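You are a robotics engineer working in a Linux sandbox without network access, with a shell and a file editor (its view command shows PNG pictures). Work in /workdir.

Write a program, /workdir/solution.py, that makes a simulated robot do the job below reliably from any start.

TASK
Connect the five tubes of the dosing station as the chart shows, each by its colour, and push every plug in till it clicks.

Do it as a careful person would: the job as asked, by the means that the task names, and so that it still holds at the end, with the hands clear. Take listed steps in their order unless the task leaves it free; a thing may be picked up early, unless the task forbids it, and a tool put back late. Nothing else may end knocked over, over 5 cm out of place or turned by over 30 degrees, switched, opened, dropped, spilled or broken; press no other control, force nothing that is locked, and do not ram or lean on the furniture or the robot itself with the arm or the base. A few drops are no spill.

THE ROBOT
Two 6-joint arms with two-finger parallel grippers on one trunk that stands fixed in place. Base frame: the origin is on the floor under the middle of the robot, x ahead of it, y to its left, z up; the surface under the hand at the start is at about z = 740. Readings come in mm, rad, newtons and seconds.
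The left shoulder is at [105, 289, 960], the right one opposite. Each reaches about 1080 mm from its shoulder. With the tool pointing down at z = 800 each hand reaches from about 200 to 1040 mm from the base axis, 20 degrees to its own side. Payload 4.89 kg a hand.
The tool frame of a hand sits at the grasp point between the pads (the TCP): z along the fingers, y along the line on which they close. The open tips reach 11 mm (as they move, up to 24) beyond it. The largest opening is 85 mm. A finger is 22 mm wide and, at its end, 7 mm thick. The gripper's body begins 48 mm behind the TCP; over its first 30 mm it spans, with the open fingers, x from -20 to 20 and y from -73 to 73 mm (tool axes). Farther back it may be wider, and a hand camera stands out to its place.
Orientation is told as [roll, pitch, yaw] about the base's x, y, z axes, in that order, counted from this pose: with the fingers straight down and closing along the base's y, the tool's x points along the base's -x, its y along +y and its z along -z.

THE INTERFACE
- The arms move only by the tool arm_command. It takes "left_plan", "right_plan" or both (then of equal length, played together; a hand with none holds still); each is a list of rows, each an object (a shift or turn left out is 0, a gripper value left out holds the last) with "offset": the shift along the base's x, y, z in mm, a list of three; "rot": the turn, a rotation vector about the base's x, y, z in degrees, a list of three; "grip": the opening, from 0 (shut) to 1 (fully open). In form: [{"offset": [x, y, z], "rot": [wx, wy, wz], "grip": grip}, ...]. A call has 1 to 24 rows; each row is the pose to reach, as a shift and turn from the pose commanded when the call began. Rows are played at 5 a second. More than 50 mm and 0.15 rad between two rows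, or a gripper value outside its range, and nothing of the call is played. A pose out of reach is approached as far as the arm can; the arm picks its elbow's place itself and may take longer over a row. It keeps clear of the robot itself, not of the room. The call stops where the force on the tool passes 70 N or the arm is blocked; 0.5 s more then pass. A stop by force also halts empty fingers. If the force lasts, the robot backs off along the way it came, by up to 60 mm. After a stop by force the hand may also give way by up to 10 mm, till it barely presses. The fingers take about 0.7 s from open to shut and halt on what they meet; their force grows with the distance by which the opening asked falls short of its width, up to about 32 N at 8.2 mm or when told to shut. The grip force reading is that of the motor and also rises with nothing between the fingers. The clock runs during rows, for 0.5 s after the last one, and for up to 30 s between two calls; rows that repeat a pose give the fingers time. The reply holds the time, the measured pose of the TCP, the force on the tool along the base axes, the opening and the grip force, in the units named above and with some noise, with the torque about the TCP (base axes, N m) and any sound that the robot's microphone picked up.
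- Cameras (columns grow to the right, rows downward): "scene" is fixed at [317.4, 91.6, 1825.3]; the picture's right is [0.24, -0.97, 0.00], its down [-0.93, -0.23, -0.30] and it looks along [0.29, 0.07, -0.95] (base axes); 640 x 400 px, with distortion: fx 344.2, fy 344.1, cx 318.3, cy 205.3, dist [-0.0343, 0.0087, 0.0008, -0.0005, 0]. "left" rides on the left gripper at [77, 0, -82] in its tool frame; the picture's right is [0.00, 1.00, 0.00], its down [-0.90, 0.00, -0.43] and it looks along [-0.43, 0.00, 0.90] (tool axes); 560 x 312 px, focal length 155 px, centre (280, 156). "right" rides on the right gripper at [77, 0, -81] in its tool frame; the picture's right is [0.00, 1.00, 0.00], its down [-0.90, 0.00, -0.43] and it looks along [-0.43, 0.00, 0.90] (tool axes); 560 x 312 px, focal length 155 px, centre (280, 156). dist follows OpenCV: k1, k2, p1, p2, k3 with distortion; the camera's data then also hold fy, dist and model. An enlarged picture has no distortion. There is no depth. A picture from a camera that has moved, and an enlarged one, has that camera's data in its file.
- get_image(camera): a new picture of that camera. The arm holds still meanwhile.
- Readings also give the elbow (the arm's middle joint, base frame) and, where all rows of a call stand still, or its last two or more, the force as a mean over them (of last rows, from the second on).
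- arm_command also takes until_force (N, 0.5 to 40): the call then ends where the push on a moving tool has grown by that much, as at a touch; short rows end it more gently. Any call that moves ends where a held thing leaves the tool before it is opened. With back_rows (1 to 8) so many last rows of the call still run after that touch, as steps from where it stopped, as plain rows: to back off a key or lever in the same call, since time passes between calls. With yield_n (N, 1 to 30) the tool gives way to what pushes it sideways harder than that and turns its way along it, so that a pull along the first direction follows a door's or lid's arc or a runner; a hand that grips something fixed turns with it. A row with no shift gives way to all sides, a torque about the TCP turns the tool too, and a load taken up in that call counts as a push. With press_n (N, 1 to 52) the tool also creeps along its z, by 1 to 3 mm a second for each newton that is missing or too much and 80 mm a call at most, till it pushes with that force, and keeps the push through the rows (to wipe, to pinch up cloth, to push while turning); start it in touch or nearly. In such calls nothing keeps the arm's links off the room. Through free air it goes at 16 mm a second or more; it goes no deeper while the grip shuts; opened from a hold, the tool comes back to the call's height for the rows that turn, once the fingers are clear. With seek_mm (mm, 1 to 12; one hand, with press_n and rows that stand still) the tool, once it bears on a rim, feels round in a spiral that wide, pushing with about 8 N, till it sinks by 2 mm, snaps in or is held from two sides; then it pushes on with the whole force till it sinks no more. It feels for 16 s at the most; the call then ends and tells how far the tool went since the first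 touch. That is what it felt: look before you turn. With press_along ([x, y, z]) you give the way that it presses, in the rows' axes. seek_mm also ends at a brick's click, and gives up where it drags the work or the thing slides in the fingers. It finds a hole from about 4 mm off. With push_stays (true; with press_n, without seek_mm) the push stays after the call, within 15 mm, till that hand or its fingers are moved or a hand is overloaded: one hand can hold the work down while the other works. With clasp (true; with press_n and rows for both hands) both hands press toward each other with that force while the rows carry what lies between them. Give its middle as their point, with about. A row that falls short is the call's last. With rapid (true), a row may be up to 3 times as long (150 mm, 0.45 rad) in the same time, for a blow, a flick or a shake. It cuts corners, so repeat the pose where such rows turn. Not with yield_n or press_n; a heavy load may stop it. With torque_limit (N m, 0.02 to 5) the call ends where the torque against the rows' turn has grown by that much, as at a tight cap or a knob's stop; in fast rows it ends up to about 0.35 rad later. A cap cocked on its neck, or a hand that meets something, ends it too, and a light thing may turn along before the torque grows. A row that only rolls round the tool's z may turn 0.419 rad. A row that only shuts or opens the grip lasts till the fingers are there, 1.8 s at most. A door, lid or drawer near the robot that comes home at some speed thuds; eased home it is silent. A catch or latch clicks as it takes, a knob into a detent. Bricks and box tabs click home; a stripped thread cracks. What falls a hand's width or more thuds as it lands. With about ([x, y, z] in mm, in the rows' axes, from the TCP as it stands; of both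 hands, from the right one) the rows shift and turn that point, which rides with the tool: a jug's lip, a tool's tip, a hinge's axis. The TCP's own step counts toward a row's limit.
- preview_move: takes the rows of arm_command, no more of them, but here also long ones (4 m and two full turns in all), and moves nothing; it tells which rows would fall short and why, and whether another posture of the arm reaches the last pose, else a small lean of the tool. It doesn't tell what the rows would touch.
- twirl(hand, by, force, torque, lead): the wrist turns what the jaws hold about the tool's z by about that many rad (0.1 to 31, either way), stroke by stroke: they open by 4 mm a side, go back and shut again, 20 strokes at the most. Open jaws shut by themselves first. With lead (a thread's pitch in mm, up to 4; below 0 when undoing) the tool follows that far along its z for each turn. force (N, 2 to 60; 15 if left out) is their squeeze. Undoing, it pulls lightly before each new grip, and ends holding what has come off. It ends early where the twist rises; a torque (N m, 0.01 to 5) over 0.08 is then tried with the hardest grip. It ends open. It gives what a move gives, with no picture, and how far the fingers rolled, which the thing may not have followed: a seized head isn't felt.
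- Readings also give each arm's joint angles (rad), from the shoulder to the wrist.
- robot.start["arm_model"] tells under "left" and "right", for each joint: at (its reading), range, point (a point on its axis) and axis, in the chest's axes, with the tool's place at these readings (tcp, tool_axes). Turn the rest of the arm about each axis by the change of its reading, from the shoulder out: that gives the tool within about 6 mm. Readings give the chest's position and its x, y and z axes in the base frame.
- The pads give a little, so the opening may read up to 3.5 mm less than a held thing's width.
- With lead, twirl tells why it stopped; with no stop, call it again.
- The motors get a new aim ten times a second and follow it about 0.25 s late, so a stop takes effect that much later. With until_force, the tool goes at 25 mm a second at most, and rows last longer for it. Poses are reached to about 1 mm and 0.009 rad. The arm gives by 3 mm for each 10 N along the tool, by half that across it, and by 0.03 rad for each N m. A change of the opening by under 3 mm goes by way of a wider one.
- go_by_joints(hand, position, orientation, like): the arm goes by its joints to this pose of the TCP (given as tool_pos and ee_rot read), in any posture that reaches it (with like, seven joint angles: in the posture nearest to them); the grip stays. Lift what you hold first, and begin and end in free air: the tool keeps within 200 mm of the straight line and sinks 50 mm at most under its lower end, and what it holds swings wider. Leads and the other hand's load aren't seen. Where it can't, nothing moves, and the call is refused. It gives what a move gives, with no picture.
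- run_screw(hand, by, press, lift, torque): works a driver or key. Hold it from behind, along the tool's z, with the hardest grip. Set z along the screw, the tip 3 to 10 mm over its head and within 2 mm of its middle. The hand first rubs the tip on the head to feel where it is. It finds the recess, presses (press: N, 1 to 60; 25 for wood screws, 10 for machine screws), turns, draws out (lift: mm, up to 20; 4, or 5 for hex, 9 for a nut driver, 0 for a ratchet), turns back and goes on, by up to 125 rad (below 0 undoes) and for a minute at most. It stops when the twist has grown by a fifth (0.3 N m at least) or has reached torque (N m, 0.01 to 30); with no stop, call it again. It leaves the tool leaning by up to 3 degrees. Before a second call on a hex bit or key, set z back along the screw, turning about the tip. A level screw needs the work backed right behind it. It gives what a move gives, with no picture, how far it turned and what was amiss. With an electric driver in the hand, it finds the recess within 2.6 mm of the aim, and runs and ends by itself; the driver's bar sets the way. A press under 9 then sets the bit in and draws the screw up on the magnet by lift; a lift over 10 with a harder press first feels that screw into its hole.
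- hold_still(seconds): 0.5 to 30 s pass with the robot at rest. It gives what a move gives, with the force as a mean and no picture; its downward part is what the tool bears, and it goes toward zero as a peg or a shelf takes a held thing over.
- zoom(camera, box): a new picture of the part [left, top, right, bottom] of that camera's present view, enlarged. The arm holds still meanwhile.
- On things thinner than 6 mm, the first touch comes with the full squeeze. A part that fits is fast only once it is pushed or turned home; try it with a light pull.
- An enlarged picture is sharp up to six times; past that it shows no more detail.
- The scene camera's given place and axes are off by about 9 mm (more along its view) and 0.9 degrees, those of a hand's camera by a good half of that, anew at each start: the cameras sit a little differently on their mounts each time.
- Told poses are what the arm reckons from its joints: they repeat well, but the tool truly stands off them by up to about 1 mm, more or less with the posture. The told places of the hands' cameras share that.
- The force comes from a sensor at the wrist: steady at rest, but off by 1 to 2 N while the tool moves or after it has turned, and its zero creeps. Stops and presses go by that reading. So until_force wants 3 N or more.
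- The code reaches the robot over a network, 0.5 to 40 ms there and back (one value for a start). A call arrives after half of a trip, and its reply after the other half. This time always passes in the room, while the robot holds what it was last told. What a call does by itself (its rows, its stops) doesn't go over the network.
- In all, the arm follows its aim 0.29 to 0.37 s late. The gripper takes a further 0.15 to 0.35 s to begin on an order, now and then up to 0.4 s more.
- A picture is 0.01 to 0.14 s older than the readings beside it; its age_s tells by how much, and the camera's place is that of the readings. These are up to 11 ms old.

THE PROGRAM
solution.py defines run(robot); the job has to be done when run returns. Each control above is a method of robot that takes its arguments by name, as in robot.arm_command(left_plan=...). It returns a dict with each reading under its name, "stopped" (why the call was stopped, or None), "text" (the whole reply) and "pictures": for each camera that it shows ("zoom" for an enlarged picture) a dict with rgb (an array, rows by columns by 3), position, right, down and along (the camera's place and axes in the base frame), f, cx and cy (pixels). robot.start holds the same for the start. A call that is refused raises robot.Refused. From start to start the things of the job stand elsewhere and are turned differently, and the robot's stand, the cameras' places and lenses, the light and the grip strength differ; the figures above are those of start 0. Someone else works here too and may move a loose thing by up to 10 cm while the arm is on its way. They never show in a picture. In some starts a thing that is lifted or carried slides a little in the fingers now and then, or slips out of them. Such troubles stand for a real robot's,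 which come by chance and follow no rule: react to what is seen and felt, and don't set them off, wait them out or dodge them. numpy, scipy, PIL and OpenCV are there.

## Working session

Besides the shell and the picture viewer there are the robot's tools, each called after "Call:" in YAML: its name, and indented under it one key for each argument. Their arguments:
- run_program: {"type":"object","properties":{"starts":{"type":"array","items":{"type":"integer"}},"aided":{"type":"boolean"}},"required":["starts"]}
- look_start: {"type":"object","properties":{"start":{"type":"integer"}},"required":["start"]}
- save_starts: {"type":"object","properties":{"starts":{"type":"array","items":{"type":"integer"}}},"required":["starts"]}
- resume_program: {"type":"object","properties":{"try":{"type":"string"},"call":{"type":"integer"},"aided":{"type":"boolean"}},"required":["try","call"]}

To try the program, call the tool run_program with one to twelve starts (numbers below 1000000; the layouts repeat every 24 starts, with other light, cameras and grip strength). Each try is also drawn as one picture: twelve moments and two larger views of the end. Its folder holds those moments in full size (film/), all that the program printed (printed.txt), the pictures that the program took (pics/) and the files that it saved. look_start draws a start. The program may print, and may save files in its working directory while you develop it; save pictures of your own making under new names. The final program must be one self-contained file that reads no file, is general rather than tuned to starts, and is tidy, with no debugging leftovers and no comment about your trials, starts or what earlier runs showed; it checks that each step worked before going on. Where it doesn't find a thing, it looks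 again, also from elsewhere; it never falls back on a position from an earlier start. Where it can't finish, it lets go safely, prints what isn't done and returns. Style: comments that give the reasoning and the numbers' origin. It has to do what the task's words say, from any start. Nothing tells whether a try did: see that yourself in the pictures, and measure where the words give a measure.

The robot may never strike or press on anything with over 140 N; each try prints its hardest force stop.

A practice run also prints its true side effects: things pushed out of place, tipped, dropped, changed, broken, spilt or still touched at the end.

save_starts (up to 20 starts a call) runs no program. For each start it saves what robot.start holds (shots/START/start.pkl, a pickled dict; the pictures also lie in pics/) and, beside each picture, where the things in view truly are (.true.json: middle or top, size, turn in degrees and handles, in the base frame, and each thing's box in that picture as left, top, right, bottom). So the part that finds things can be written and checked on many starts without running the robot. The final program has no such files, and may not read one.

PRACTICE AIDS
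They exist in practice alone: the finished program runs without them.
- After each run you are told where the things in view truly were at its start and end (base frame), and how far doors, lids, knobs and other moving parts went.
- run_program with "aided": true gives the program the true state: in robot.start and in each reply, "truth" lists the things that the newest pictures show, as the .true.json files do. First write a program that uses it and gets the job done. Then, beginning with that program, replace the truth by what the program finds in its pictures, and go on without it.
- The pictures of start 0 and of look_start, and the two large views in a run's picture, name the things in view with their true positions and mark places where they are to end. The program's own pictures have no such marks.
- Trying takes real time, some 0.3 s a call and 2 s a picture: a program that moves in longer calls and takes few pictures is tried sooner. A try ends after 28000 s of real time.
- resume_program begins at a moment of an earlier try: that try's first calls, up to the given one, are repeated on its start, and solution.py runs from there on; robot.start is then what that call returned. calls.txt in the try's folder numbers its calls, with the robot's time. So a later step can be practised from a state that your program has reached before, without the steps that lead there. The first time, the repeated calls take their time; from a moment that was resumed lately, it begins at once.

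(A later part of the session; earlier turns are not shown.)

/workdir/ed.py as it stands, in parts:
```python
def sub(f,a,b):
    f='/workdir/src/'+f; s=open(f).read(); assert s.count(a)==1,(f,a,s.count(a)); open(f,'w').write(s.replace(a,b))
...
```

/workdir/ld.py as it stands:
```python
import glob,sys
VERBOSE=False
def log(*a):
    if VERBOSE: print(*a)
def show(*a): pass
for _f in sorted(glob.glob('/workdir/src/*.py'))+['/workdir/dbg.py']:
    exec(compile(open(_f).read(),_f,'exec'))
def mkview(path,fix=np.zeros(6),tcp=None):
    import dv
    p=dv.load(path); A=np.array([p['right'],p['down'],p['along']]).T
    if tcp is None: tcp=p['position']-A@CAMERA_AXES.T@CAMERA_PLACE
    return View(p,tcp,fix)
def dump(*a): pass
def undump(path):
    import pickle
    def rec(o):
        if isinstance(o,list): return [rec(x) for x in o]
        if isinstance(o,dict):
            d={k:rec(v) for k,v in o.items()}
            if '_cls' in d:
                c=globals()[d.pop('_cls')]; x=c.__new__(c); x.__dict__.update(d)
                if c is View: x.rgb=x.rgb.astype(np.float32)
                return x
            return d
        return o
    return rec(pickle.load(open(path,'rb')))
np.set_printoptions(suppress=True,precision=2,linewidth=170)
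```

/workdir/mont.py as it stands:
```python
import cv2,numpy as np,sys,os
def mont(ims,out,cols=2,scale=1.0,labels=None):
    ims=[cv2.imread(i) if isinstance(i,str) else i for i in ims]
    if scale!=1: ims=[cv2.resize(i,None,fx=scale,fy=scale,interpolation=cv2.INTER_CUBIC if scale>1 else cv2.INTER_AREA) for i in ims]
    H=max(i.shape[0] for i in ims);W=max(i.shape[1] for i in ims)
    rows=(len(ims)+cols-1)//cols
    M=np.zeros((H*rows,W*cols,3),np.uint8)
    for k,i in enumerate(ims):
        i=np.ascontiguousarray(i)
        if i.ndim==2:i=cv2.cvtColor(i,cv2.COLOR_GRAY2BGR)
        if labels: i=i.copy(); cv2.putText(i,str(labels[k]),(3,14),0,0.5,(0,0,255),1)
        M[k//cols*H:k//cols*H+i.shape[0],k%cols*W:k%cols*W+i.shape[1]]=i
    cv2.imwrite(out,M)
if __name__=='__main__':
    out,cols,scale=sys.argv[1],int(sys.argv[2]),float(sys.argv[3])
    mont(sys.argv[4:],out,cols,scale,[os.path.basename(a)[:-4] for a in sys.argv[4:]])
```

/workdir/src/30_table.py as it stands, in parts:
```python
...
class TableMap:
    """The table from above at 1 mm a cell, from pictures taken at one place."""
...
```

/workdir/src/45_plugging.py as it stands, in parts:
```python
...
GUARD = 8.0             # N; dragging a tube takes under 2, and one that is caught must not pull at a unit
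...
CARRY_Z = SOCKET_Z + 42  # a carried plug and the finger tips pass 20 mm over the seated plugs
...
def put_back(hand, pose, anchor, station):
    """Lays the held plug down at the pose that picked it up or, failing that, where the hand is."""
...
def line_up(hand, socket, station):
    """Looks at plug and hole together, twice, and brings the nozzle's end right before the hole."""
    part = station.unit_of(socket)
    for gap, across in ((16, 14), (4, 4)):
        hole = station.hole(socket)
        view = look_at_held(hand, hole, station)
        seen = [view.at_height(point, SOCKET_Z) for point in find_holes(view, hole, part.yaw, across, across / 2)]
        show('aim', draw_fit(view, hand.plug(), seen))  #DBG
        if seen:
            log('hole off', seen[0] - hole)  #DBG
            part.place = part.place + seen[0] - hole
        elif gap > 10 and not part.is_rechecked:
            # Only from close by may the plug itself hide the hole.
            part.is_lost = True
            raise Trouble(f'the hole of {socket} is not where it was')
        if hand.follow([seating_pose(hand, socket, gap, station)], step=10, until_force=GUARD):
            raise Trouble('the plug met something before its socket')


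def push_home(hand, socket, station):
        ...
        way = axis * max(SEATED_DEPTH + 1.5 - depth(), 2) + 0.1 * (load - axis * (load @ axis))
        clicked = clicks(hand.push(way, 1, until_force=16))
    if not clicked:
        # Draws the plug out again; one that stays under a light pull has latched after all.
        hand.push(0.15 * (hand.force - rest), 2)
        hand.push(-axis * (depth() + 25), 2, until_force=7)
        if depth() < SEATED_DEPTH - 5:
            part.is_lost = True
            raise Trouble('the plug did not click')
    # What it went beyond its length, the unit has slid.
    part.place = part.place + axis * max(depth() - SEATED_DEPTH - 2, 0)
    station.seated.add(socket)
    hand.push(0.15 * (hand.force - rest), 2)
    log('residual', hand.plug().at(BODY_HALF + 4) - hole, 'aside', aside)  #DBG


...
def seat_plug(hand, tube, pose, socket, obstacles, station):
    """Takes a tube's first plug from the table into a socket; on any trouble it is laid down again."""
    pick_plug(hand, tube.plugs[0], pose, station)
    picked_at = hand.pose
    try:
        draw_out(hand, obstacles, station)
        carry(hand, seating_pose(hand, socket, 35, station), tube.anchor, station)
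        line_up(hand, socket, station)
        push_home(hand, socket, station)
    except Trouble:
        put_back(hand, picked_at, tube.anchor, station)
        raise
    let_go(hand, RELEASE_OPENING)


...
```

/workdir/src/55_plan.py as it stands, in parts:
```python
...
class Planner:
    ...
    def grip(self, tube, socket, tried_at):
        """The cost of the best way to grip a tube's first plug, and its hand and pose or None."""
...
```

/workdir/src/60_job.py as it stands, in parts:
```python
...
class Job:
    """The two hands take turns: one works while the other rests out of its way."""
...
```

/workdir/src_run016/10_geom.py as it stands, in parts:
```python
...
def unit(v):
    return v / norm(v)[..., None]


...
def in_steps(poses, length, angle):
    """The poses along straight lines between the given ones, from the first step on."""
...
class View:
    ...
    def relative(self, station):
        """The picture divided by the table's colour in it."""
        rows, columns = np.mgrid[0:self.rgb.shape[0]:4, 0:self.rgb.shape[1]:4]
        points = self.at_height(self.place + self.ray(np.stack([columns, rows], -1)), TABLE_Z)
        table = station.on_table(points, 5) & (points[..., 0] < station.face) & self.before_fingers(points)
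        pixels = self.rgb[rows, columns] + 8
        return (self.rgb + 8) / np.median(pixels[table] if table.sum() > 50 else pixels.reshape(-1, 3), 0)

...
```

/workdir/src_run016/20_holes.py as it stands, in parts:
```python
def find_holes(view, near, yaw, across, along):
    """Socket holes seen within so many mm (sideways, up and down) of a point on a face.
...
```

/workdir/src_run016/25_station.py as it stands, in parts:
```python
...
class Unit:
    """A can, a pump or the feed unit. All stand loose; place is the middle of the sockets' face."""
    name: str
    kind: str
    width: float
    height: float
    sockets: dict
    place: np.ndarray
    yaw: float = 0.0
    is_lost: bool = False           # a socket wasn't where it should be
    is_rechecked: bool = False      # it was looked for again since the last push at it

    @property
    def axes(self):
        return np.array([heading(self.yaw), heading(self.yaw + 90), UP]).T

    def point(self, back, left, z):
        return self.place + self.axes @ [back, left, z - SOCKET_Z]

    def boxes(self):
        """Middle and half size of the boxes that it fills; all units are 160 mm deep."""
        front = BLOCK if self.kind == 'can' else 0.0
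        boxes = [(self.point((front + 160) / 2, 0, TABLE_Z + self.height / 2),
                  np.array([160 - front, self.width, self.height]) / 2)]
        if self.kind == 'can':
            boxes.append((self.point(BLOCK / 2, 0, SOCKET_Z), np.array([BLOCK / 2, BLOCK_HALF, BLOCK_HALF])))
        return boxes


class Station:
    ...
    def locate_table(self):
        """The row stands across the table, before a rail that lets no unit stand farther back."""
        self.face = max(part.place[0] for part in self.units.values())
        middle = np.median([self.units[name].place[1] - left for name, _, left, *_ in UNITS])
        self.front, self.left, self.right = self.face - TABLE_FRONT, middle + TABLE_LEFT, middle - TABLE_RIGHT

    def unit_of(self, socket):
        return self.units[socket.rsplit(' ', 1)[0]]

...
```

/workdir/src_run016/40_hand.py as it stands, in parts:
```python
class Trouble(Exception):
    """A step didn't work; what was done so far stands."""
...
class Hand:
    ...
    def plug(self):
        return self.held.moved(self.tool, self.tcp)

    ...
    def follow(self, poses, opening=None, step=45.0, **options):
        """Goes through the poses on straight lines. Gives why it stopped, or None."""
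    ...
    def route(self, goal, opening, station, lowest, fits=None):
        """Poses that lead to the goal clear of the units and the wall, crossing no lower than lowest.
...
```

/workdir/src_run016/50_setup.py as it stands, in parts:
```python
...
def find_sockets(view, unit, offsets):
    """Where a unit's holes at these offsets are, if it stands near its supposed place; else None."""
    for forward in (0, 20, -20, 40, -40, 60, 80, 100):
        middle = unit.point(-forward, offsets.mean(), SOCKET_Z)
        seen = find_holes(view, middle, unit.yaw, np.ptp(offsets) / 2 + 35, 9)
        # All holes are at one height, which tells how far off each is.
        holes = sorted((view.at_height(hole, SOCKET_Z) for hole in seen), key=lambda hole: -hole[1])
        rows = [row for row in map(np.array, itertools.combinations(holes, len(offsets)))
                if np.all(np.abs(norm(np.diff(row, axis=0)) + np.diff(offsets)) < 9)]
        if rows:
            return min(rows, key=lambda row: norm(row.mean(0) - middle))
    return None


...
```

```bash
cd /workdir && cat > t_bulk.py <<'EOF'
from ld import *
from mont import mont
import random
F=sorted(glob.glob('runs/01[367]_start*/d*_survey.pkl')); random.seed(1); random.shuffle(F)
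def width(m,thr=0.3):
    odd=np.abs(np.log(m.relative[...,1]))>thr
    return ndimage.distance_transform_edt(odd).max()
A=[];ims=[];B=[]
for i,f in enumerate(F[:220]):
    st,V=undump(f)[:2]; st.locate_table()
    m=TableMap(V,st); A.append([width(m,t) for t in (.2,.3,.4)])
    if A[-1][1]>13: print(f,A[-1])
    if i<48:
        u=list(st.units.values())[i%6]; d=(30,50,70,100)[i//6%4]; u.place=u.place+[d,0,0]
        m=TableMap(V,st); B.append([width(m,t) for t in (.2,.3,.4)])
        if i%4==1: ims.append(np.clip(m.relative*110,0,255).astype(np.uint8)[::-1,::-1,::-1].copy())
print(np.percentile(A,[50,90,99,100],0))
print(np.array(B)[:,1].reshape(-1,6).round(0))
mont(ims,'v/a.png',3,0.55)
EOF
timeout 570 python t_bulk.py
```

```text
runs/013_start140/d072_survey.pkl [np.float64(63.0), np.float64(49.658836071740545), np.float64(8.0)]
runs/013_start140/d059_survey.pkl [np.float64(70.60453243241541), np.float64(54.56189146281496), np.float64(8.0)]
runs/016_start161/d033_survey.pkl [np.float64(72.44998274671983), np.float64(25.0), np.float64(9.899494936611665)]
runs/016_start152/d019_survey.pkl [np.float64(82.80700453464067), np.float64(22.561028345356956), np.float64(8.0)]
runs/013_start140/d049_survey.pkl [np.float64(67.06713054842886), np.float64(62.12889826803627), np.float64(10.0)]
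runs/013_start131/d041_survey.pkl [np.float64(69.85699678629192), np.float64(26.40075756488817), np.float64(7.0710678118654755)]
runs/013_start143/d023_survey.pkl [np.float64(78.91767862779544), np.float64(46.95742752749558), np.float64(8.06225774829855)]
runs/017_start184/d065_survey.pkl [np.float64(68.00735254367721), np.float64(28.0), np.float64(9.0)]
runs/013_start143/d055_survey.pkl [np.float64(68.18357573492314), np.float64(33.015148038438355), np.float64(7.0)]
runs/013_start140/d092_survey.pkl [np.float64(62.0), np.float64(49.658836071740545), np.float64(9.0)]
runs/017_start168/d059_survey.pkl [np.float64(68.0), np.float64(14.0), np.float64(10.0)]
runs/013_start140/d045_survey.pkl [np.float64(67.11929677819934), np.float64(49.658836071740545), np.float64(10.44030650891055)]
runs/013_start121/d007_survey.pkl [np.float64(67.0), np.float64(25.238858928247925), np.float64(8.06225774829855)]
runs/013_start134/d057_survey.pkl [np.float64(79.05694150420949), np.float64(26.627053911388696), np.float64(6.0)]
runs/016_start160/d029_survey.pkl [np.float64(67.0), np.float64(30.4138126514911), np.float64(9.0)]
runs/017_start174/d001_survey.pkl [np.float64(67.0), np.float64(25.80697580112788), np.float64(8.0)]
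runs/017_start174/d007_survey.pkl [np.float64(67.0), np.float64(25.238858928247925), np.float64(8.0)]
runs/013_start121/d031_survey.pkl [np.float64(67.0), np.float64(25.80697580112788), np.float64(7.0)]
runs/013_start143/d037_survey.pkl [np.float64(82.0), np.float64(35.35533905932738), np.float64(7.0710678118654755)]
runs/013_start141/d035_survey.pkl [np.float64(69.6419413859206), np.float64(25.0), np.float64(7.810249675906654)]
runs/016_start151/d011_survey.pkl [np.float64(73.60027173862879), np.float64(22.47220505424423), np.float64(9.0)]
runs/016_start161/d027_survey.pkl [np.float64(75.02666192761077), np.float64(19.209372712298546), np.float64(10.0)]
runs/017_start188/d007_survey.pkl [np.float64(83.93449827097318), np.float64(32.64965543462902), np.float64(8.94427190999916)]
runs/013_start140/d084_survey.pkl [np.float64(66.0), np.float64(49.658836071740545), np.float64(9.848857801796104)]
runs/013_start134/d013_survey.pkl [np.float64(77.46612162745726), np.float64(25.80697580112788), np.float64(7.0)]
runs/013_start140/d055_survey.pkl [np.float64(65.7875368135941), np.float64(49.658836071740545), np.float64(8.0)]
runs/013_start140/d090_survey.pkl [np.float64(69.26037828369117), np.float64(49.658836071740545), np.float64(9.433981132056603)]
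runs/013_start141/d009_survey.pkl [np.float64(66.12110101926616), np.float64(25.0), np.float64(7.0)]
runs/013_start140/d047_survey.pkl [np.float64(67.02984409947557), np.float64(61.40032573203501), np.float64(10.295630140987)]
runs/017_start168/d037_survey.pkl [np.float64(76.66159403508382), np.float64(21.93171219946131), np.float64(10.0)]
runs/013_start140/d102_survey.pkl [np.float64(69.8927750200262), np.float64(49.658836071740545), np.float64(9.055385138137417)]
runs/016_start152/d009_survey.pkl [np.float64(82.75868534480233), np.float64(59.481089431852205), np.float64(8.0)]
runs/013_start121/d019_survey.pkl [np.float64(67.89698078707183), np.float64(34.058772731852805), np.float64(8.0)]
runs/013_start134/d049_survey.pkl [np.float64(75.92759709091287), np.float64(22.0), np.float64(7.0)]
runs/017_start176/d007_survey.pkl [np.float64(82.03657720797473), np.float64(59.93329625508679), np.float64(8.0)]
runs/013_start131/d037_survey.pkl [np.float64(70.22819946431775), np.float64(24.698178070456937), np.float64(7.0)]
runs/016_start151/d027_survey.pkl [np.float64(71.21797525905943), np.float64(23.259406699226016), np.float64(9.219544457292887)]
runs/016_start151/d033_survey.pkl [np.float64(70.77428911688199), np.float64(22.135943621178654), np.float64(10.0)]
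runs/016_start164/d001_survey.pkl [np.float64(79.90619500389191), np.float64(36.76955262170047), np.float64(9.0)]
runs/013_start140/d053_survey.pkl [np.float64(72.83543093852057), np.float64(50.08991914547278), np.float64(10.04987562112089)]
runs/016_start164/d007_survey.pkl [np.float64(79.93122043357026), np.float64(43.60045871318328), np.float64(8.94427190999916)]
runs/013_start131/d069_survey.pkl [np.float64(66.06814663663572), np.float64(27.018512172212592), np.float64(10.0)]
runs/013_start141/d059_survey.pkl [np.float64(69.2314957226839), np.float64(21.0), np.float64(7.0)]
runs/017_start190/d009_survey.pkl [np.float64(67.08203932499369), np.float64(39.05124837953327), np.float64(8.246211251235321)]
[[69.09  9.06  8.  ]
 [80.72 28.24 10.  ]
 [84.4  59.85 10.04]
 [85.7  62.13 10.44]]
[[ 9.  9. 50. 25. 12. 10.]
 [ 8. 13. 12. 18. 11. 12.]
 [ 9. 50. 10.  8. 12. 14.]
 [11. 15.  9. 15. 10. 41.]
 [ 9. 11. 62. 37. 26. 23.]
 [ 8.  8. 39. 19.  9. 22.]
 [10. 16. 23. 12. 15.  8.]
 [10. 14.  9. 10. 50. 14.]]
```

View /workdir/v/a.png

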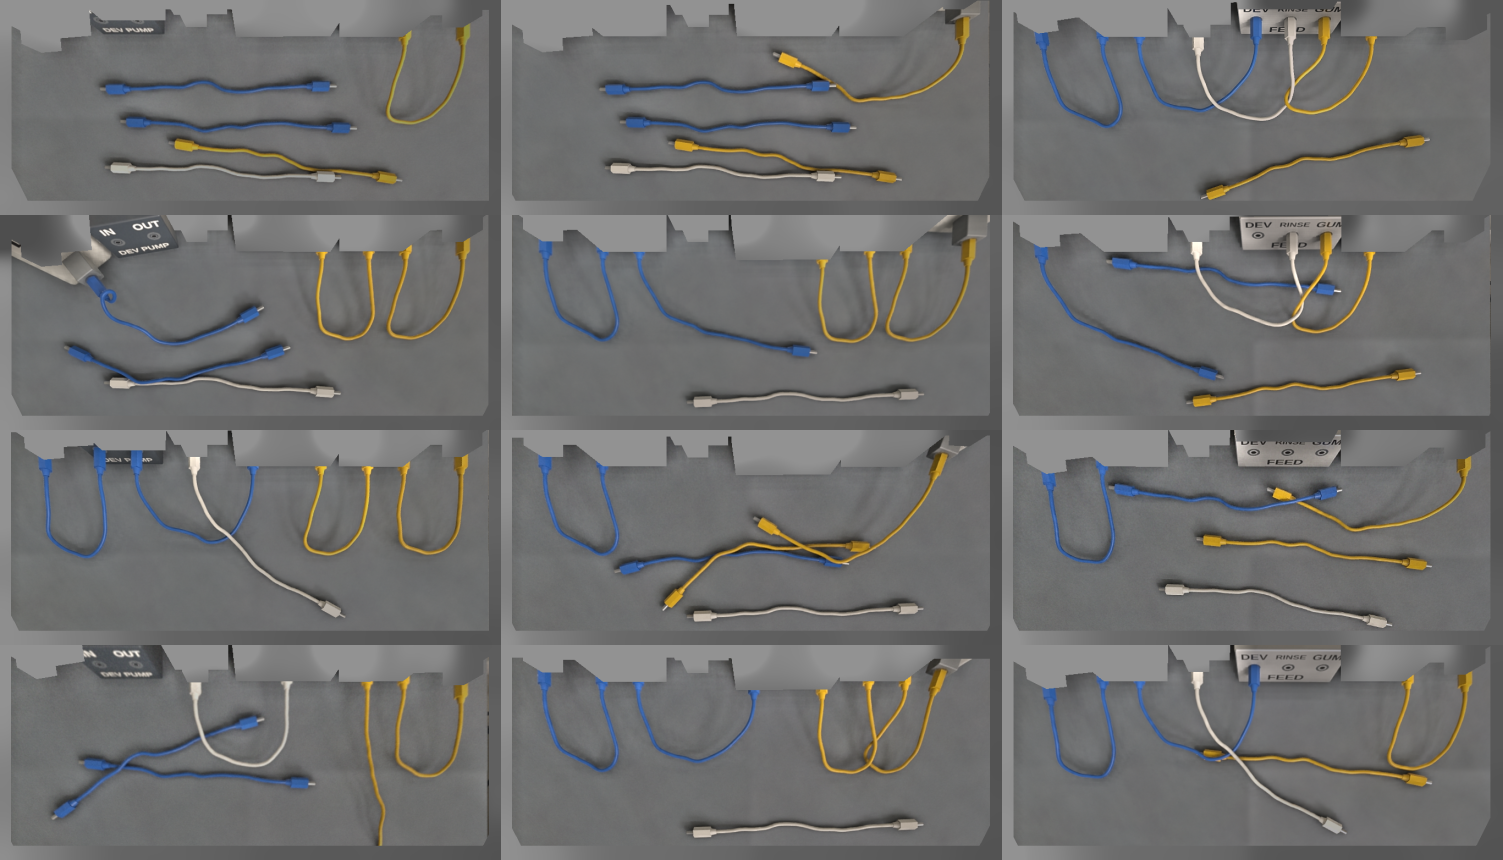

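```bash
cd /workdir && python - <<'EOF'
from ed import *
f='45_plugging.py'
sub(f,'''            part.is_lost = True
            raise Trouble(f'the hole of {socket} is not where it was')
''','''            raise Trouble(f'the hole of {socket} is not where it was')
''')
sub(f,'''            part.is_lost = True
            raise Trouble('the plug did not click')
''','''            raise Trouble('the plug did not click')
''')
sub(f,'''    except Trouble:
        put_back(hand, picked_at, tube.anchor, station)
''','''    except Trouble:
        # The unit may have been moved, which would explain a touch as well as a miss.
        station.unit_of(socket).is_lost = True
        put_back(hand, picked_at, tube.anchor, station)
''')
sub('50_setup.py','''        seen = find_holes(view, middle, unit.yaw, np.ptp(offsets) / 2 + 35, 9)
''','''        # The nearest socket of another unit is 77 mm aside or more.
        seen = find_holes(view, middle, unit.yaw, np.ptp(offsets) / 2 + 50, 9)
''')
sub('25_station.py','''# a socket wasn't where it should be''','''# it may not be where it is thought to be''')
EOF
cat > x_fault.py <<'EOF'
_rng = np.random.default_rng()
_carry, _set_up, _left = carry, Job.set_up, [4]


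def carry(hand, goal, anchor, station):
    if MODE[0] == 0 and _left[0] and goal[2] > 795 and _rng.random() < 0.4:
        _left[0] -= 1
        height = CARRY_Z + hand.tcp[2] - hand.plug().middle[2]
        line = in_steps([hand.pose, *hand.route(goal, hand.opening, station, height)], 30, 20)
        k = _rng.integers(1, len(line) + 1)
        hand.follow(line[:k], until_force=GUARD)
        log('TROUBLE INJECTED slip at', k, len(line))
        hand.grip(34)
        hand.grip(0)
        raise Trouble('injected slip')
    _carry(hand, goal, anchor, station)


def set_up(self):
    _set_up(self)
    if MODE[0] == 1:
        for name in _rng.choice(list(self.station.units), 2, replace=False):
            part, by = self.station.units[name], [_rng.uniform(25, 90), _rng.uniform(-25, 25), 0]
            part.place, part.yaw = part.place + by, part.yaw + _rng.uniform(-8, 8)
            log('TROUBLE INJECTED', name, np.round(by))


Job.set_up = set_up
_run, MODE = run, [0]


def run(robot):
    MODE[0] = int(_rng.random() < 0.4)
    _run(robot)
EOF
python build.py x_fault.py
```

```text
1775 lines
```

Call:
run_program:
  starts: [169,170,173,177,178,180,181,182,183,185,186,187]

```text
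start 169: the program ran to its end; ended at 623 s after 343 calls; force stops 0; side effects: none; picture: runs/018_start169/film.png
truly, at the start (base frame, mm): blue tube middle [643.0, 243.0, 745.0]; blue plug middle [641.0, 431.0, 748.0], turned 0.0 degrees; blue plug middle [643.0, 56.0, 748.0], turned 0.0 degrees; blue tube middle [574.0, 321.0, 745.0]; blue plug middle [581.0, 508.0, 748.0], turned -2.0 degrees; blue plug middle [568.0, 133.0, 748.0], turned -2.0 degrees; white tube middle [504.0, 74.0, 745.0]; white plug middle [506.0, 262.0, 748.0], turned -1.0 degrees; white plug middle [502.0, -113.0, 748.0], turned -1.0 degrees; yellow tube middle [600.0, -42.0, 745.0]; yellow plug middle [629.0, 144.0, 748.0], turned -9.0 degrees; yellow plug middle [570.0, -227.0, 748.0], turned -13.0 degrees; yellow tube middle [591.0, 37.0, 745.0]; yellow plug middle [609.0, 224.0, 748.0], turned -5.0 degrees; yellow plug middle [563.0, -148.0, 748.0], turned -10.0 degrees; gum pump middle [819.0, -91.0, 796.0], turned -90.0 degrees
truly, at the end (base frame, mm): blue tube middle [638.0, 220.0, 771.0]; blue plug middle [728.0, 320.0, 790.0], turned -90.0 degrees; blue plug middle [727.0, 128.0, 790.0], turned 90.0 degrees; blue tube middle [624.0, 436.0, 772.0]; blue plug middle [718.0, 479.0, 790.0], turned -93.0 degrees; blue plug middle [728.0, 380.0, 790.0], turned 90.0 degrees; white tube middle [633.0, 143.0, 774.0]; white plug middle [728.0, 225.0, 790.0], turned -90.0 degrees; white plug middle [728.0, 72.0, 790.0], turned 90.0 degrees; yellow tube middle [628.0, -155.0, 771.0]; yellow plug middle [727.0, -121.0, 790.0], turned -90.0 degrees; yellow plug middle [724.0, -214.0, 790.0], turned 83.0 degrees; yellow tube middle [629.0, -30.0, 772.0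]; yellow plug middle [727.0, 16.0, 790.0], turned -90.0 degrees; yellow plug middle [727.0, -61.0, 790.0], turned 90.0 degrees
Looking again, since the hole of GUM can OUT is not where it was.
Looking again, since the tube caught on something or slipped out.
All five tubes are connected.

start 170: the program crashed; ended at 476 s after 249 calls; force stops 0; side effects: none; picture: runs/018_start170/film.png
truly, at the start (base frame, mm): blue tube middle [662.0, 281.0, 745.0]; blue plug middle [631.0, 466.0, 748.0], turned 3.0 degrees; blue plug middle [718.0, 102.0, 748.0], turned 20.0 degrees; blue tube middle [629.0, 197.0, 745.0]; blue plug middle [590.0, 380.0, 748.0], turned 13.0 degrees; blue plug middle [672.0, 14.0, 748.0], turned 17.0 degrees; white tube middle [498.0, 109.0, 745.0]; white plug middle [511.0, 297.0, 748.0], turned -3.0 degrees; white plug middle [486.0, -78.0, 748.0], turned -4.0 degrees; yellow tube middle [634.0, 70.0, 745.0]; yellow plug middle [623.0, 258.0, 748.0], turned 1.0 degrees; yellow plug middle [643.0, -117.0, 748.0], turned 3.0 degrees; yellow tube middle [535.0, -68.0, 745.0]; yellow plug middle [606.0, 105.0, 748.0], turned -29.0 degrees; yellow plug middle [507.0, -250.0, 748.0], turned 0.0 degrees; gum pump middle [806.0, -91.0, 796.0], turned -90.0 degrees
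truly, at the end (base frame, mm): blue tube middle [662.0, 281.0, 745.0]; blue plug middle [631.0, 466.0, 748.0], turned 3.0 degrees; blue plug middle [718.0, 102.0, 748.0], turned 20.0 degrees; blue tube middle [637.0, 228.0, 775.0]; blue plug middle [728.0, 320.0, 790.0], turned -90.0 degrees; blue plug middle [728.0, 128.0, 790.0], turned 90.0 degrees; white tube middle [497.0, 109.0, 745.0]; white plug middle [511.0, 297.0, 748.0], turned -4.0 degrees; white plug middle [486.0, -78.0, 748.0], turned -4.0 degrees; yellow tube middle [622.0, -13.0, 772.0]; yellow plug middle [727.0, 16.0, 790.0], turned -90.0 degrees; yellow plug middle [712.0, -62.0, 790.0], turned 91.0 degrees; yellow tube middle [622.0, -176.0, 771.0]; yellow plug middle [714.0, -122.0, 790.0], turned -90.0 degrees; yellow plug middle [725.0, -212.0, 790.0], turned 89.0 degrees; water can middle [814.0, 225.0, 851.0], turned -88.0 degrees
Looking again, since the tube caught on something or slipped out.
Traceback (most recent call last):
  File "solution.py", line 1774, in run
    _run(robot)
    ~~~~^^^^^^^
  File "solution.py", line 1734, in run
    job.work()
    ~~~~~~~~^^
  File "solution.py", line 1719, in work
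    self.step(survey)
    ~~~~~~~~~^^^^^^^^
  File "solution.py", line 1689, in step
    pinch = None if grip else planner.shift(tube, socket, self.pinched_at)
                              ~~~~~~~~~~~~~^^^^^^^^^^^^^^^^^^^^^^^^^^^^^^^
  File "solution.py", line 1516, in shift
    shifts += [self.nudge(hand, tube, socket, tried_at) for hand in self.hands]
               ~~~~~~~~~~^^^^^^^^^^^^^^^^^^^^^^^^^^^^^^
  File "solution.py", line 1540, in nudge
    room = np.min([room, self.room(hand, poses, PLUG_OPENING), self.room(hand, goals, RELEASE_OPENING)], 0)
ValueError: setting an array element with a sequence. The requested array has an inhomogeneous shape after 1 dimensions. The detected shape was (3,) + inhomogeneous part.

start 173: the program ran to its end; ended at 803 s after 436 calls; force stops 0; side effects: none; picture: runs/018_start173/film.png
truly, at the start (base frame, mm): blue tube middle [642.0, 281.0, 745.0]; blue plug middle [623.0, 468.0, 748.0], turned 6.0 degrees; blue plug middle [659.0, 95.0, 748.0], turned 6.0 degrees; blue tube middle [573.0, 240.0, 745.0]; blue plug middle [579.0, 428.0, 748.0], turned -1.0 degrees; blue plug middle [570.0, 53.0, 748.0], turned -1.0 degrees; white tube middle [468.0, 184.0, 745.0]; white plug middle [463.0, 371.0, 748.0], turned 1.0 degrees; white plug middle [462.0, -4.0, 748.0], turned -4.0 degrees; yellow tube middle [653.0, -12.0, 745.0]; yellow plug middle [624.0, 173.0, 748.0], turned 9.0 degrees; yellow plug middle [684.0, -197.0, 748.0], turned 9.0 degrees; yellow tube middle [483.0, 6.0, 745.0]; yellow plug middle [459.0, 192.0, 748.0], turned 8.0 degrees; yellow plug middle [501.0, -181.0, 748.0], turned 6.0 degrees; gum pump middle [819.0, -91.0, 796.0], turned -90.0 degrees
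truly, at the end (base frame, mm): blue tube middle [619.0, 412.0, 773.0]; blue plug middle [707.0, 472.0, 790.0], turned -89.0 degrees; blue plug middle [727.0, 380.0, 790.0], turned 89.0 degrees; blue tube middle [637.0, 228.0, 772.0]; blue plug middle [726.0, 320.0, 790.0], turned -89.0 degrees; blue plug middle [727.0, 128.0, 790.0], turned 90.0 degrees; white tube middle [641.0, 124.0, 775.0]; white plug middle [728.0, 225.0, 790.0], turned -90.0 degrees; white plug middle [727.0, 72.0, 790.0], turned 90.0 degrees; yellow tube middle [625.0, -156.0, 771.0]; yellow plug middle [727.0, -121.0, 790.0], turned -90.0 degrees; yellow plug middle [719.0, -216.0, 790.0], turned 85.0 degrees; yellow tube middle [635.0, -4.0, 770.0]; yellow plug middle [727.0, 16.0, 790.0], turned -90.0 degrees; yellow plug middle [727.0, -61.0, 790.0], turned 90.0 degrees
Looking again, since injected slip.
Looking again, since injected slip.
Looking again, since injected slip.
Looking again, since injected slip.
All five tubes are connected.

start 177: the program ran to its end; ended at 685 s after 366 calls; force stops 0; side effects: none; picture: runs/018_start177/film.png
truly, at the start (base frame, mm): blue tube middle [664.0, 311.0, 746.0]; blue plug middle [636.0, 496.0, 748.0], turned 8.0 degrees; blue plug middle [703.0, 128.0, 748.0], turned 18.0 degrees; blue tube middle [681.0, 228.0, 745.0]; blue plug middle [697.0, 415.0, 748.0], turned -5.0 degrees; blue plug middle [667.0, 41.0, 748.0], turned -3.0 degrees; white tube middle [497.0, 143.0, 745.0]; white plug middle [517.0, 329.0, 748.0], turned -6.0 degrees; white plug middle [476.0, -43.0, 748.0], turned -6.0 degrees; yellow tube middle [637.0, -70.0, 745.0]; yellow plug middle [615.0, 116.0, 748.0], turned 7.0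 degrees; yellow plug middle [662.0, -256.0, 748.0], turned 7.0 degrees; yellow tube middle [524.0, 27.0, 745.0]; yellow plug middle [538.0, 214.0, 748.0], turned -5.0 degrees; yellow plug middle [507.0, -160.0, 748.0], turned -5.0 degrees; gum pump middle [810.0, -91.0, 796.0], turned -92.0 degrees
truly, at the end (base frame, mm): blue tube middle [642.0, 387.0, 783.0]; blue plug middle [717.0, 480.0, 790.0], turned -87.0 degrees; blue plug middle [721.0, 386.0, 790.0], turned 88.0 degrees; blue tube middle [636.0, 234.0, 774.0]; blue plug middle [719.0, 326.0, 790.0], turned -92.0 degrees; blue plug middle [727.0, 128.0, 790.0], turned 90.0 degrees; white tube middle [630.0, 140.0, 773.0]; white plug middle [724.0, 220.0, 790.0], turned -89.0 degrees; white plug middle [727.0, 72.0, 790.0], turned 90.0 degrees; yellow tube middle [616.0, -146.0, 772.0]; yellow plug middle [717.0, -118.0, 790.0], turned -92.0 degrees; yellow plug middle [711.0, -211.0, 790.0], turned 79.0 degrees; yellow tube middle [625.0, -25.0, 771.0]; yellow plug middle [727.0, 16.0, 790.0], turned -90.0 degrees; yellow plug middle [719.0, -58.0, 790.0], turned 88.0 degrees
Looking again, since the tube caught on something or slipped out.
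Looking again, since the tube caught on something or slipped out.
All five tubes are connected.

start 178: the program ran to its end; ended at 658 s after 356 calls; force stops 0; side effects: none; picture: runs/018_start178/film.png
truly, at the start (base frame, mm): blue tube middle [652.0, 287.0, 745.0]; blue plug middle [647.0, 475.0, 748.0], turned 1.0 degrees; blue plug middle [654.0, 100.0, 748.0], turned 1.0 degrees; blue tube middle [621.0, 170.0, 745.0]; blue plug middle [592.0, 355.0, 748.0], turned 9.0 degrees; blue plug middle [652.0, -15.0, 748.0], turned 9.0 degrees; white tube middle [475.0, 141.0, 745.0]; white plug middle [476.0, 329.0, 748.0], turned -1.0 degrees; white plug middle [473.0, -46.0, 748.0], turned -1.0 degrees; yellow tube middle [600.0, -46.0, 745.0]; yellow plug middle [591.0, 142.0, 748.0], turned 3.0 degrees; yellow plug middle [612.0, -233.0, 748.0], turned 3.0 degrees; yellow tube middle [534.0, -5.0, 745.0]; yellow plug middle [531.0, 183.0, 748.0], turned 1.0 degrees; yellow plug middle [536.0, -192.0, 748.0], turned 1.0 degrees; developer can middle [801.0, 481.0, 851.0], turned -86.0 degrees
truly, at the end (base frame, mm): blue tube middle [619.0, 416.0, 770.0]; blue plug middle [709.0, 475.0, 790.0], turned -86.0 degrees; blue plug middle [724.0, 382.0, 790.0], turned 88.0 degrees; blue tube middle [626.0, 229.0, 773.0]; blue plug middle [721.0, 322.0, 790.0], turned -92.0 degrees; blue plug middle [706.0, 123.0, 790.0], turned 92.0 degrees; white tube middle [623.0, 144.0, 776.0]; white plug middle [727.0, 225.0, 790.0], turned -90.0 degrees; white plug middle [708.0, 67.0, 790.0], turned 92.0 degrees; yellow tube middle [629.0, -159.0, 771.0]; yellow plug middle [726.0, -119.0, 790.0], turned -90.0 degrees; yellow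 plug middle [727.0, -215.0, 790.0], turned 90.0 degrees; yellow tube middle [622.0, -37.0, 771.0]; yellow plug middle [711.0, 11.0, 790.0], turned -88.0 degrees; yellow plug middle [728.0, -59.0, 790.0], turned 89.0 degrees
Looking again, since the tube caught on something or slipped out.
Looking again, since the tube caught on something or slipped out.
All five tubes are connected.

start 180: the program ran to its end; ended at 837 s after 447 calls; force stops 0; side effects: none; picture: runs/018_start180/film.png
truly, at the start (base frame, mm): blue tube middle [700.0, 287.0, 745.0]; blue plug middle [697.0, 475.0, 748.0], turned -1.0 degrees; blue plug middle [722.0, 102.0, 748.0], turned 11.0 degrees; blue tube middle [522.0, 247.0, 745.0]; blue plug middle [545.0, 434.0, 748.0], turned -7.0 degrees; blue plug middle [502.0, 61.0, 748.0], turned -7.0 degrees; white tube middle [500.0, 150.0, 745.0]; white plug middle [511.0, 337.0, 748.0], turned -4.0 degrees; white plug middle [488.0, -37.0, 748.0], turned -4.0 degrees; yellow tube middle [685.0, 81.0, 745.0]; yellow plug middle [674.0, 268.0, 748.0], turned 4.0 degrees; yellow plug middle [702.0, -106.0, 748.0], turned 4.0 degrees; yellow tube middle [558.0, -5.0, 745.0]; yellow plug middle [607.0, 176.0, 748.0], turned -15.0 degrees; yellow plug middle [509.0, -186.0, 748.0], turned -15.0 degrees; water can middle [800.0, 227.0, 851.0], turned -90.0 degrees
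truly, at the end (base frame, mm): blue tube middle [623.0, 421.0, 771.0]; blue plug middle [714.0, 480.0, 790.0], turned -92.0 degrees; blue plug middle [727.0, 380.0, 790.0], turned 90.0 degrees; blue tube middle [637.0, 229.0, 775.0]; blue plug middle [727.0, 320.0, 790.0], turned -91.0 degrees; blue plug middle [728.0, 128.0, 790.0], turned 90.0 degrees; white tube middle [624.0, 141.0, 773.0]; white plug middle [708.0, 227.0, 790.0], turned -90.0 degrees; white plug middle [727.0, 72.0, 790.0], turned 90.0 degrees; yellow tube middle [627.0, -27.0, 775.0]; yellow plug middle [727.0, 16.0, 790.0], turned 91.0 degrees; yellow plug middle [726.0, -58.0, 790.0], turned -89.0 degrees; yellow tube middle [629.0, -173.0, 770.0]; yellow plug middle [727.0, -118.0, 790.0], turned -90.0 degrees; yellow plug middle [726.0, -215.0, 790.0], turned 90.0 degrees
Looking again, since injected slip.
Looking again, since injected slip.
Looking again, since injected slip.
Looking again, since injected slip.
All five tubes are connected.

start 181: the program crashed; ended at 157 s after 98 calls; force stops 0; side effects: none; picture: runs/018_start181/film.png
truly, at the start (base frame, mm): blue tube middle [580.0, 323.0, 747.0]; blue plug middle [578.0, 510.0, 748.0], turned -2.0 degrees; blue plug middle [598.0, 136.0, 748.0], turned 9.0 degrees; blue tube middle [569.0, 148.0, 744.0]; blue plug middle [600.0, 333.0, 748.0], turned -9.0 degrees; blue plug middle [535.0, -36.0, 748.0], turned -12.0 degrees; white tube middle [393.0, 124.0, 745.0]; white plug middle [408.0, 311.0, 748.0], turned -5.0 degrees; white plug middle [378.0, -63.0, 748.0], turned -5.0 degrees; yellow tube middle [507.0, -76.0, 745.0]; yellow plug middle [546.0, 104.0, 748.0], turned -23.0 degrees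; yellow plug middle [505.0, -262.0, 748.0], turned 0.0 degrees; yellow tube middle [456.0, 16.0, 745.0]; yellow plug middle [515.0, 194.0, 748.0], turned -24.0 degrees; yellow plug middle [400.0, -163.0, 748.0], turned -18.0 degrees; developer can middle [711.0, 471.0, 851.0], turned -90.0 degrees
truly, at the end (base frame, mm): blue tube middle [580.0, 323.0, 747.0]; blue plug middle [578.0, 510.0, 748.0], turned -2.0 degrees; blue plug middle [598.0, 136.0, 748.0], turned 9.0 degrees; blue tube middle [569.0, 148.0, 744.0]; blue plug middle [600.0, 333.0, 748.0], turned -9.0 degrees; blue plug middle [535.0, -36.0, 748.0], turned -12.0 degrees; white tube middle [393.0, 124.0, 745.0]; white plug middle [408.0, 311.0, 748.0], turned -5.0 degrees; white plug middle [378.0, -63.0, 748.0], turned -5.0 degrees; yellow tube middle [529.0, -161.0, 772.0]; yellow plug middle [627.0, -121.0, 790.0], turned -90.0 degrees; yellow plug middle [627.0, -215.0, 790.0], turned 90.0 degrees; yellow tube middle [456.0, 16.0, 745.0]; yellow plug middle [515.0, 194.0, 748.0], turned -24.0 degrees; yellow plug middle [400.0, -163.0, 748.0], turned -18.0 degrees; water can middle [720.0, 225.0, 851.0], turned -90.0 degrees
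Traceback (most recent call last):
  File "solution.py", line 1774, in run
    _run(robot)
    ~~~~^^^^^^^
  File "solution.py", line 1734, in run
    job.work()
    ~~~~~~~~^^
  File "solution.py", line 1719, in work
    self.step(survey)
    ~~~~~~~~~^^^^^^^^
  File "solution.py", line 1689, in step
    pinch = None if grip else planner.shift(tube, socket, self.pinched_at)
                              ~~~~~~~~~~~~~^^^^^^^^^^^^^^^^^^^^^^^^^^^^^^^
  File "solution.py", line 1516, in shift
    shifts += [self.nudge(hand, tube, socket, tried_at) for hand in self.hands]
               ~~~~~~~~~~^^^^^^^^^^^^^^^^^^^^^^^^^^^^^^
  File "solution.py", line 1540, in nudge
    room = np.min([room, self.room(hand, poses, PLUG_OPENING), self.room(hand, goals, RELEASE_OPENING)], 0)
ValueError: setting an array element with a sequence. The requested array has an inhomogeneous shape after 1 dimensions. The detected shape was (3,) + inhomogeneous part.

start 182: the program ran to its end; ended at 957 s after 506 calls; force stops 0; side effects: none; picture: runs/018_start182/film.png
truly, at the start (base frame, mm): blue tube middle [593.0, 182.0, 746.0]; blue plug middle [624.0, 367.0, 749.0], turned -10.0 degrees; blue plug middle [562.0, -3.0, 748.0], turned -9.0 degrees; blue tube middle [621.0, 244.0, 745.0]; blue plug middle [572.0, 425.0, 748.0], turned 15.0 degrees; blue plug middle [645.0, 60.0, 748.0], turned -1.0 degrees; white tube middle [463.0, -1.0, 745.0]; white plug middle [459.0, 186.0, 748.0], turned 1.0 degrees; white plug middle [466.0, -189.0, 748.0], turned 1.0 degrees; yellow tube middle [676.0, 96.0, 745.0]; yellow plug middle [695.0, 282.0, 748.0], turned -6.0 degrees; yellow plug middle [655.0, -90.0, 748.0], turned -7.0 degrees; yellow tube middle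 [532.0, 43.0, 745.0]; yellow plug middle [543.0, 230.0, 748.0], turned -4.0 degrees; yellow plug middle [519.0, -144.0, 748.0], turned -4.0 degrees; developer can middle [783.0, 478.0, 851.0], turned -85.0 degrees
truly, at the end (base frame, mm): blue tube middle [638.0, 220.0, 773.0]; blue plug middle [728.0, 320.0, 790.0], turned -90.0 degrees; blue plug middle [727.0, 128.0, 790.0], turned 90.0 degrees; blue tube middle [611.0, 419.0, 773.0]; blue plug middle [691.0, 470.0, 790.0], turned -86.0 degrees; blue plug middle [728.0, 380.0, 790.0], turned 90.0 degrees; white tube middle [632.0, 146.0, 775.0]; white plug middle [725.0, 229.0, 790.0], turned -92.0 degrees; white plug middle [727.0, 72.0, 790.0], turned 90.0 degrees; yellow tube middle [629.0, -16.0, 771.0]; yellow plug middle [727.0, 16.0, 790.0], turned -90.0 degrees; yellow plug middle [727.0, -61.0, 790.0], turned 90.0 degrees; yellow tube middle [622.0, -170.0, 770.0]; yellow plug middle [727.0, -121.0, 790.0], turned -90.0 degrees; yellow plug middle [712.0, -214.0, 790.0], turned 90.0 degrees
Looking again, since injected slip.
Looking again, since injected slip.
Looking again, since injected slip.
Looking again, since injected slip.
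All five tubes are connected.

start 183: the program ran to its end; ended at 737 s after 391 calls; force stops 0; side effects: none; picture: runs/018_start183/film.png
truly, at the start (base frame, mm): blue tube middle [723.0, 358.0, 745.0]; blue plug middle [705.0, 545.0, 748.0], turned 5.0 degrees; blue plug middle [740.0, 171.0, 748.0], turned 5.0 degrees; blue tube middle [677.0, 220.0, 746.0]; blue plug middle [673.0, 407.0, 748.0], turned 6.0 degrees; blue plug middle [650.0, 36.0, 748.0], turned -15.0 degrees; white tube middle [558.0, 124.0, 746.0]; white plug middle [555.0, 311.0, 748.0], turned -1.0 degrees; white plug middle [594.0, -57.0, 749.0], turned 24.0 degrees; yellow tube middle [692.0, 98.0, 745.0]; yellow plug middle [652.0, 281.0, 748.0], turned 13.0 degrees; yellow plug middle [734.0, -85.0, 748.0], turned 12.0 degrees; yellow tube middle [562.0, 19.0, 745.0]; yellow plug middle [592.0, 204.0, 748.0], turned -10.0 degrees; yellow plug middle [530.0, -166.0, 748.0], turned -8.0 degrees; developer can middle [858.0, 528.0, 851.0], turned -84.0 degrees
truly, at the end (base frame, mm): blue tube middle [675.0, 460.0, 771.0]; blue plug middle [766.0, 519.0, 790.0], turned -85.0 degrees; blue plug middle [778.0, 430.0, 790.0], turned 90.0 degrees; blue tube middle [706.0, 239.0, 780.0]; blue plug middle [777.0, 369.0, 790.0], turned -88.0 degrees; blue plug middle [778.0, 178.0, 790.0], turned 91.0 degrees; white tube middle [680.0, 188.0, 781.0]; white plug middle [775.0, 269.0, 790.0], turned -87.0 degrees; white plug middle [778.0, 122.0, 790.0], turned 90.0 degrees; yellow tube middle [705.0, 77.0, 773.0]; yellow plug middle [777.0, 66.0, 790.0], turned -91.0 degrees; yellow plug middle [777.0, -11.0, 790.0], turned 90.0 degrees; yellow tube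 middle [675.0, -125.0, 771.0]; yellow plug middle [777.0, -71.0, 790.0], turned -89.0 degrees; yellow plug middle [768.0, -171.0, 790.0], turned 88.0 degrees
Looking again, since the tube caught on something or slipped out.
Looking again, since the tube caught on something or slipped out.
Looking again, since the tube caught on something or slipped out.
All five tubes are connected.

start 185: the program ran to its end; ended at 724 s after 390 calls; force stops 1, the hardest at 73 N; side effects: none; picture: runs/018_start185/film.png
truly, at the start (base frame, mm): blue tube middle [639.0, 234.0, 745.0]; blue plug middle [662.0, 420.0, 748.0], turned -7.0 degrees; blue plug middle [615.0, 48.0, 748.0], turned -7.0 degrees; blue tube middle [501.0, 358.0, 745.0]; blue plug middle [508.0, 545.0, 748.0], turned 1.0 degrees; blue plug middle [456.0, 180.0, 748.0], turned -26.0 degrees; white tube middle [544.0, 272.0, 745.0]; white plug middle [577.0, 457.0, 748.0], turned -11.0 degrees; white plug middle [508.0, 88.0, 748.0], turned -14.0 degrees; yellow tube middle [582.0, 130.0, 745.0]; yellow plug middle [628.0, 312.0, 748.0], turned -14.0 degrees; yellow plug middle [539.0, -52.0, 748.0], turned -14.0 degrees; yellow tube middle [437.0, 89.0, 745.0]; yellow plug middle [412.0, 275.0, 748.0], turned 7.0 degrees; yellow plug middle [460.0, -96.0, 748.0], turned 7.0 degrees; developer can middle [762.0, 536.0, 851.0], turned -86.0 degrees
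truly, at the end (base frame, mm): blue tube middle [598.0, 253.0, 769.0]; blue plug middle [678.0, 370.0, 790.0], turned -90.0 degrees; blue plug middle [677.0, 173.0, 790.0], turned 91.0 degrees; blue tube middle [575.0, 482.0, 772.0]; blue plug middle [669.0, 530.0, 790.0], turned -86.0 degrees; blue plug middle [678.0, 430.0, 790.0], turned 90.0 degrees; white tube middle [590.0, 217.0, 771.0]; white plug middle [678.0, 275.0, 790.0], turned -90.0 degrees; white plug middle [678.0, 117.0, 790.0], turned 90.0 degrees; yellow tube middle [580.0, 34.0, 771.0]; yellow plug middle [678.0, 61.0, 790.0], turned -89.0 degrees; yellow plug middle [678.0, -9.0, 790.0], turned 89.0 degrees; yellow tube middle [579.0, -123.0, 771.0]; yellow plug middle [677.0, -69.0, 790.0], turned -91.0 degrees; yellow plug middle [677.0, -165.0, 790.0], turned 90.0 degrees
Looking again, since the fingers met something else.
Looking again, since the tube caught on something or slipped out.
Looking again, since the tube caught on something or slipped out.
All five tubes are connected.

start 186: the program ran to its end; ended at 737 s after 393 calls; force stops 0; side effects: none; picture: runs/018_start186/film.png
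truly, at the start (base frame, mm): blue tube middle [653.0, 438.0, 745.0]; blue plug middle [657.0, 626.0, 748.0], turned -2.0 degrees; blue plug middle [647.0, 250.0, 748.0], turned -5.0 degrees; blue tube middle [492.0, 330.0, 745.0]; blue plug middle [472.0, 517.0, 748.0], turned 8.0 degrees; blue plug middle [510.0, 144.0, 751.0], turned 7.0 degrees; white tube middle [533.0, 234.0, 744.0]; white plug middle [548.0, 421.0, 748.0], turned -5.0 degrees; white plug middle [516.0, 47.0, 748.0], turned -5.0 degrees; yellow tube middle [583.0, 147.0, 745.0]; yellow plug middle [569.0, 333.0, 748.0], turned 14.0 degrees; yellow plug middle [555.0, -37.0, 748.0], turned -13.0 degrees; yellow tube middle [488.0, 42.0, 745.0]; yellow plug middle [461.0, 227.0, 748.0], turned 8.0 degrees; yellow plug middle [514.0, -144.0, 748.0], turned 8.0 degrees; gum can middle [769.0, -115.0, 851.0], turned -90.0 degrees
truly, at the end (base frame, mm): blue tube middle [579.0, 522.0, 771.0]; blue plug middle [677.0, 575.0, 790.0], turned -91.0 degrees; blue plug middle [677.0, 480.0, 790.0], turned 90.0 degrees; blue tube middle [581.0, 329.0, 775.0]; blue plug middle [677.0, 420.0, 790.0], turned -90.0 degrees; blue plug middle [663.0, 227.0, 790.0], turned 92.0 degrees; white tube middle [577.0, 244.0, 772.0]; white plug middle [678.0, 325.0, 790.0], turned -90.0 degrees; white plug middle [665.0, 171.0, 790.0], turned 92.0 degrees; yellow tube middle [574.0, 81.0, 772.0]; yellow plug middle [667.0, 115.0, 790.0], turned -88.0 degrees; yellow plug middle [678.0, 40.0, 790.0], turned 90.0 degrees; yellow tube middle [579.0, -73.0, 772.0]; yellow plug middle [678.0, -19.0, 790.0], turned -91.0 degrees; yellow plug middle [676.0, -115.0, 790.0], turned 90.0 degrees
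Looking again, since the tube caught on something or slipped out.
Looking again, since the tube caught on something or slipped out.
All five tubes are connected.

start 187: the program ran to its end; ended at 919 s after 496 calls; force stops 0; side effects: none; picture: runs/018_start187/film.png
truly, at the start (base frame, mm): blue tube middle [661.0, 199.0, 745.0]; blue plug middle [676.0, 386.0, 748.0], turned -5.0 degrees; blue plug middle [644.0, 12.0, 748.0], turned -5.0 degrees; blue tube middle [548.0, 261.0, 744.0]; blue plug middle [550.0, 448.0, 748.0], turned 0.0 degrees; blue plug middle [538.0, 74.0, 748.0], turned -6.0 degrees; white tube middle [507.0, 124.0, 745.0]; white plug middle [529.0, 307.0, 748.0], turned 1.0 degrees; white plug middle [428.0, -42.0, 748.0], turned -37.0 degrees; yellow tube middle [637.0, -59.0, 745.0]; yellow plug middle [621.0, 128.0, 748.0], turned 6.0 degrees; yellow plug middle [657.0, -245.0, 748.0], turned 6.0 degrees; yellow tube middle [563.0, 15.0, 746.0]; yellow plug middle [543.0, 201.0, 750.0], turned 8.0 degrees; yellow plug middle [571.0, -172.0, 748.0], turned -1.0 degrees; developer can middle [808.0, 482.0, 851.0], turned -89.0 degrees
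truly, at the end (base frame, mm): blue tube middle [630.0, 218.0, 775.0]; blue plug middle [712.0, 323.0, 790.0], turned -89.0 degrees; blue plug middle [727.0, 128.0, 790.0], turned 90.0 degrees; blue tube middle [620.0, 449.0, 774.0]; blue plug middle [715.0, 480.0, 790.0], turned -88.0 degrees; blue plug middle [712.0, 383.0, 790.0], turned 90.0 degrees; white tube middle [633.0, 143.0, 772.0]; white plug middle [727.0, 225.0, 790.0], turned -90.0 degrees; white plug middle [727.0, 72.0, 790.0], turned 90.0 degrees; yellow tube middle [629.0, -161.0, 770.0]; yellow plug middle [727.0, -121.0, 790.0], turned -90.0 degrees; yellow plug middle [727.0, -215.0, 790.0], turned 90.0 degrees; yellow tube middle [629.0, -31.0, 772.0]; yellow plug middle [727.0, 16.0, 790.0], turned -90.0 degrees; yellow plug middle [727.0, -61.0, 790.0], turned 90.0 degrees
Looking again, since injected slip.
Looking again, since injected slip.
Looking again, since injected slip.
Looking again, since injected slip.
All five tubes are connected.
```

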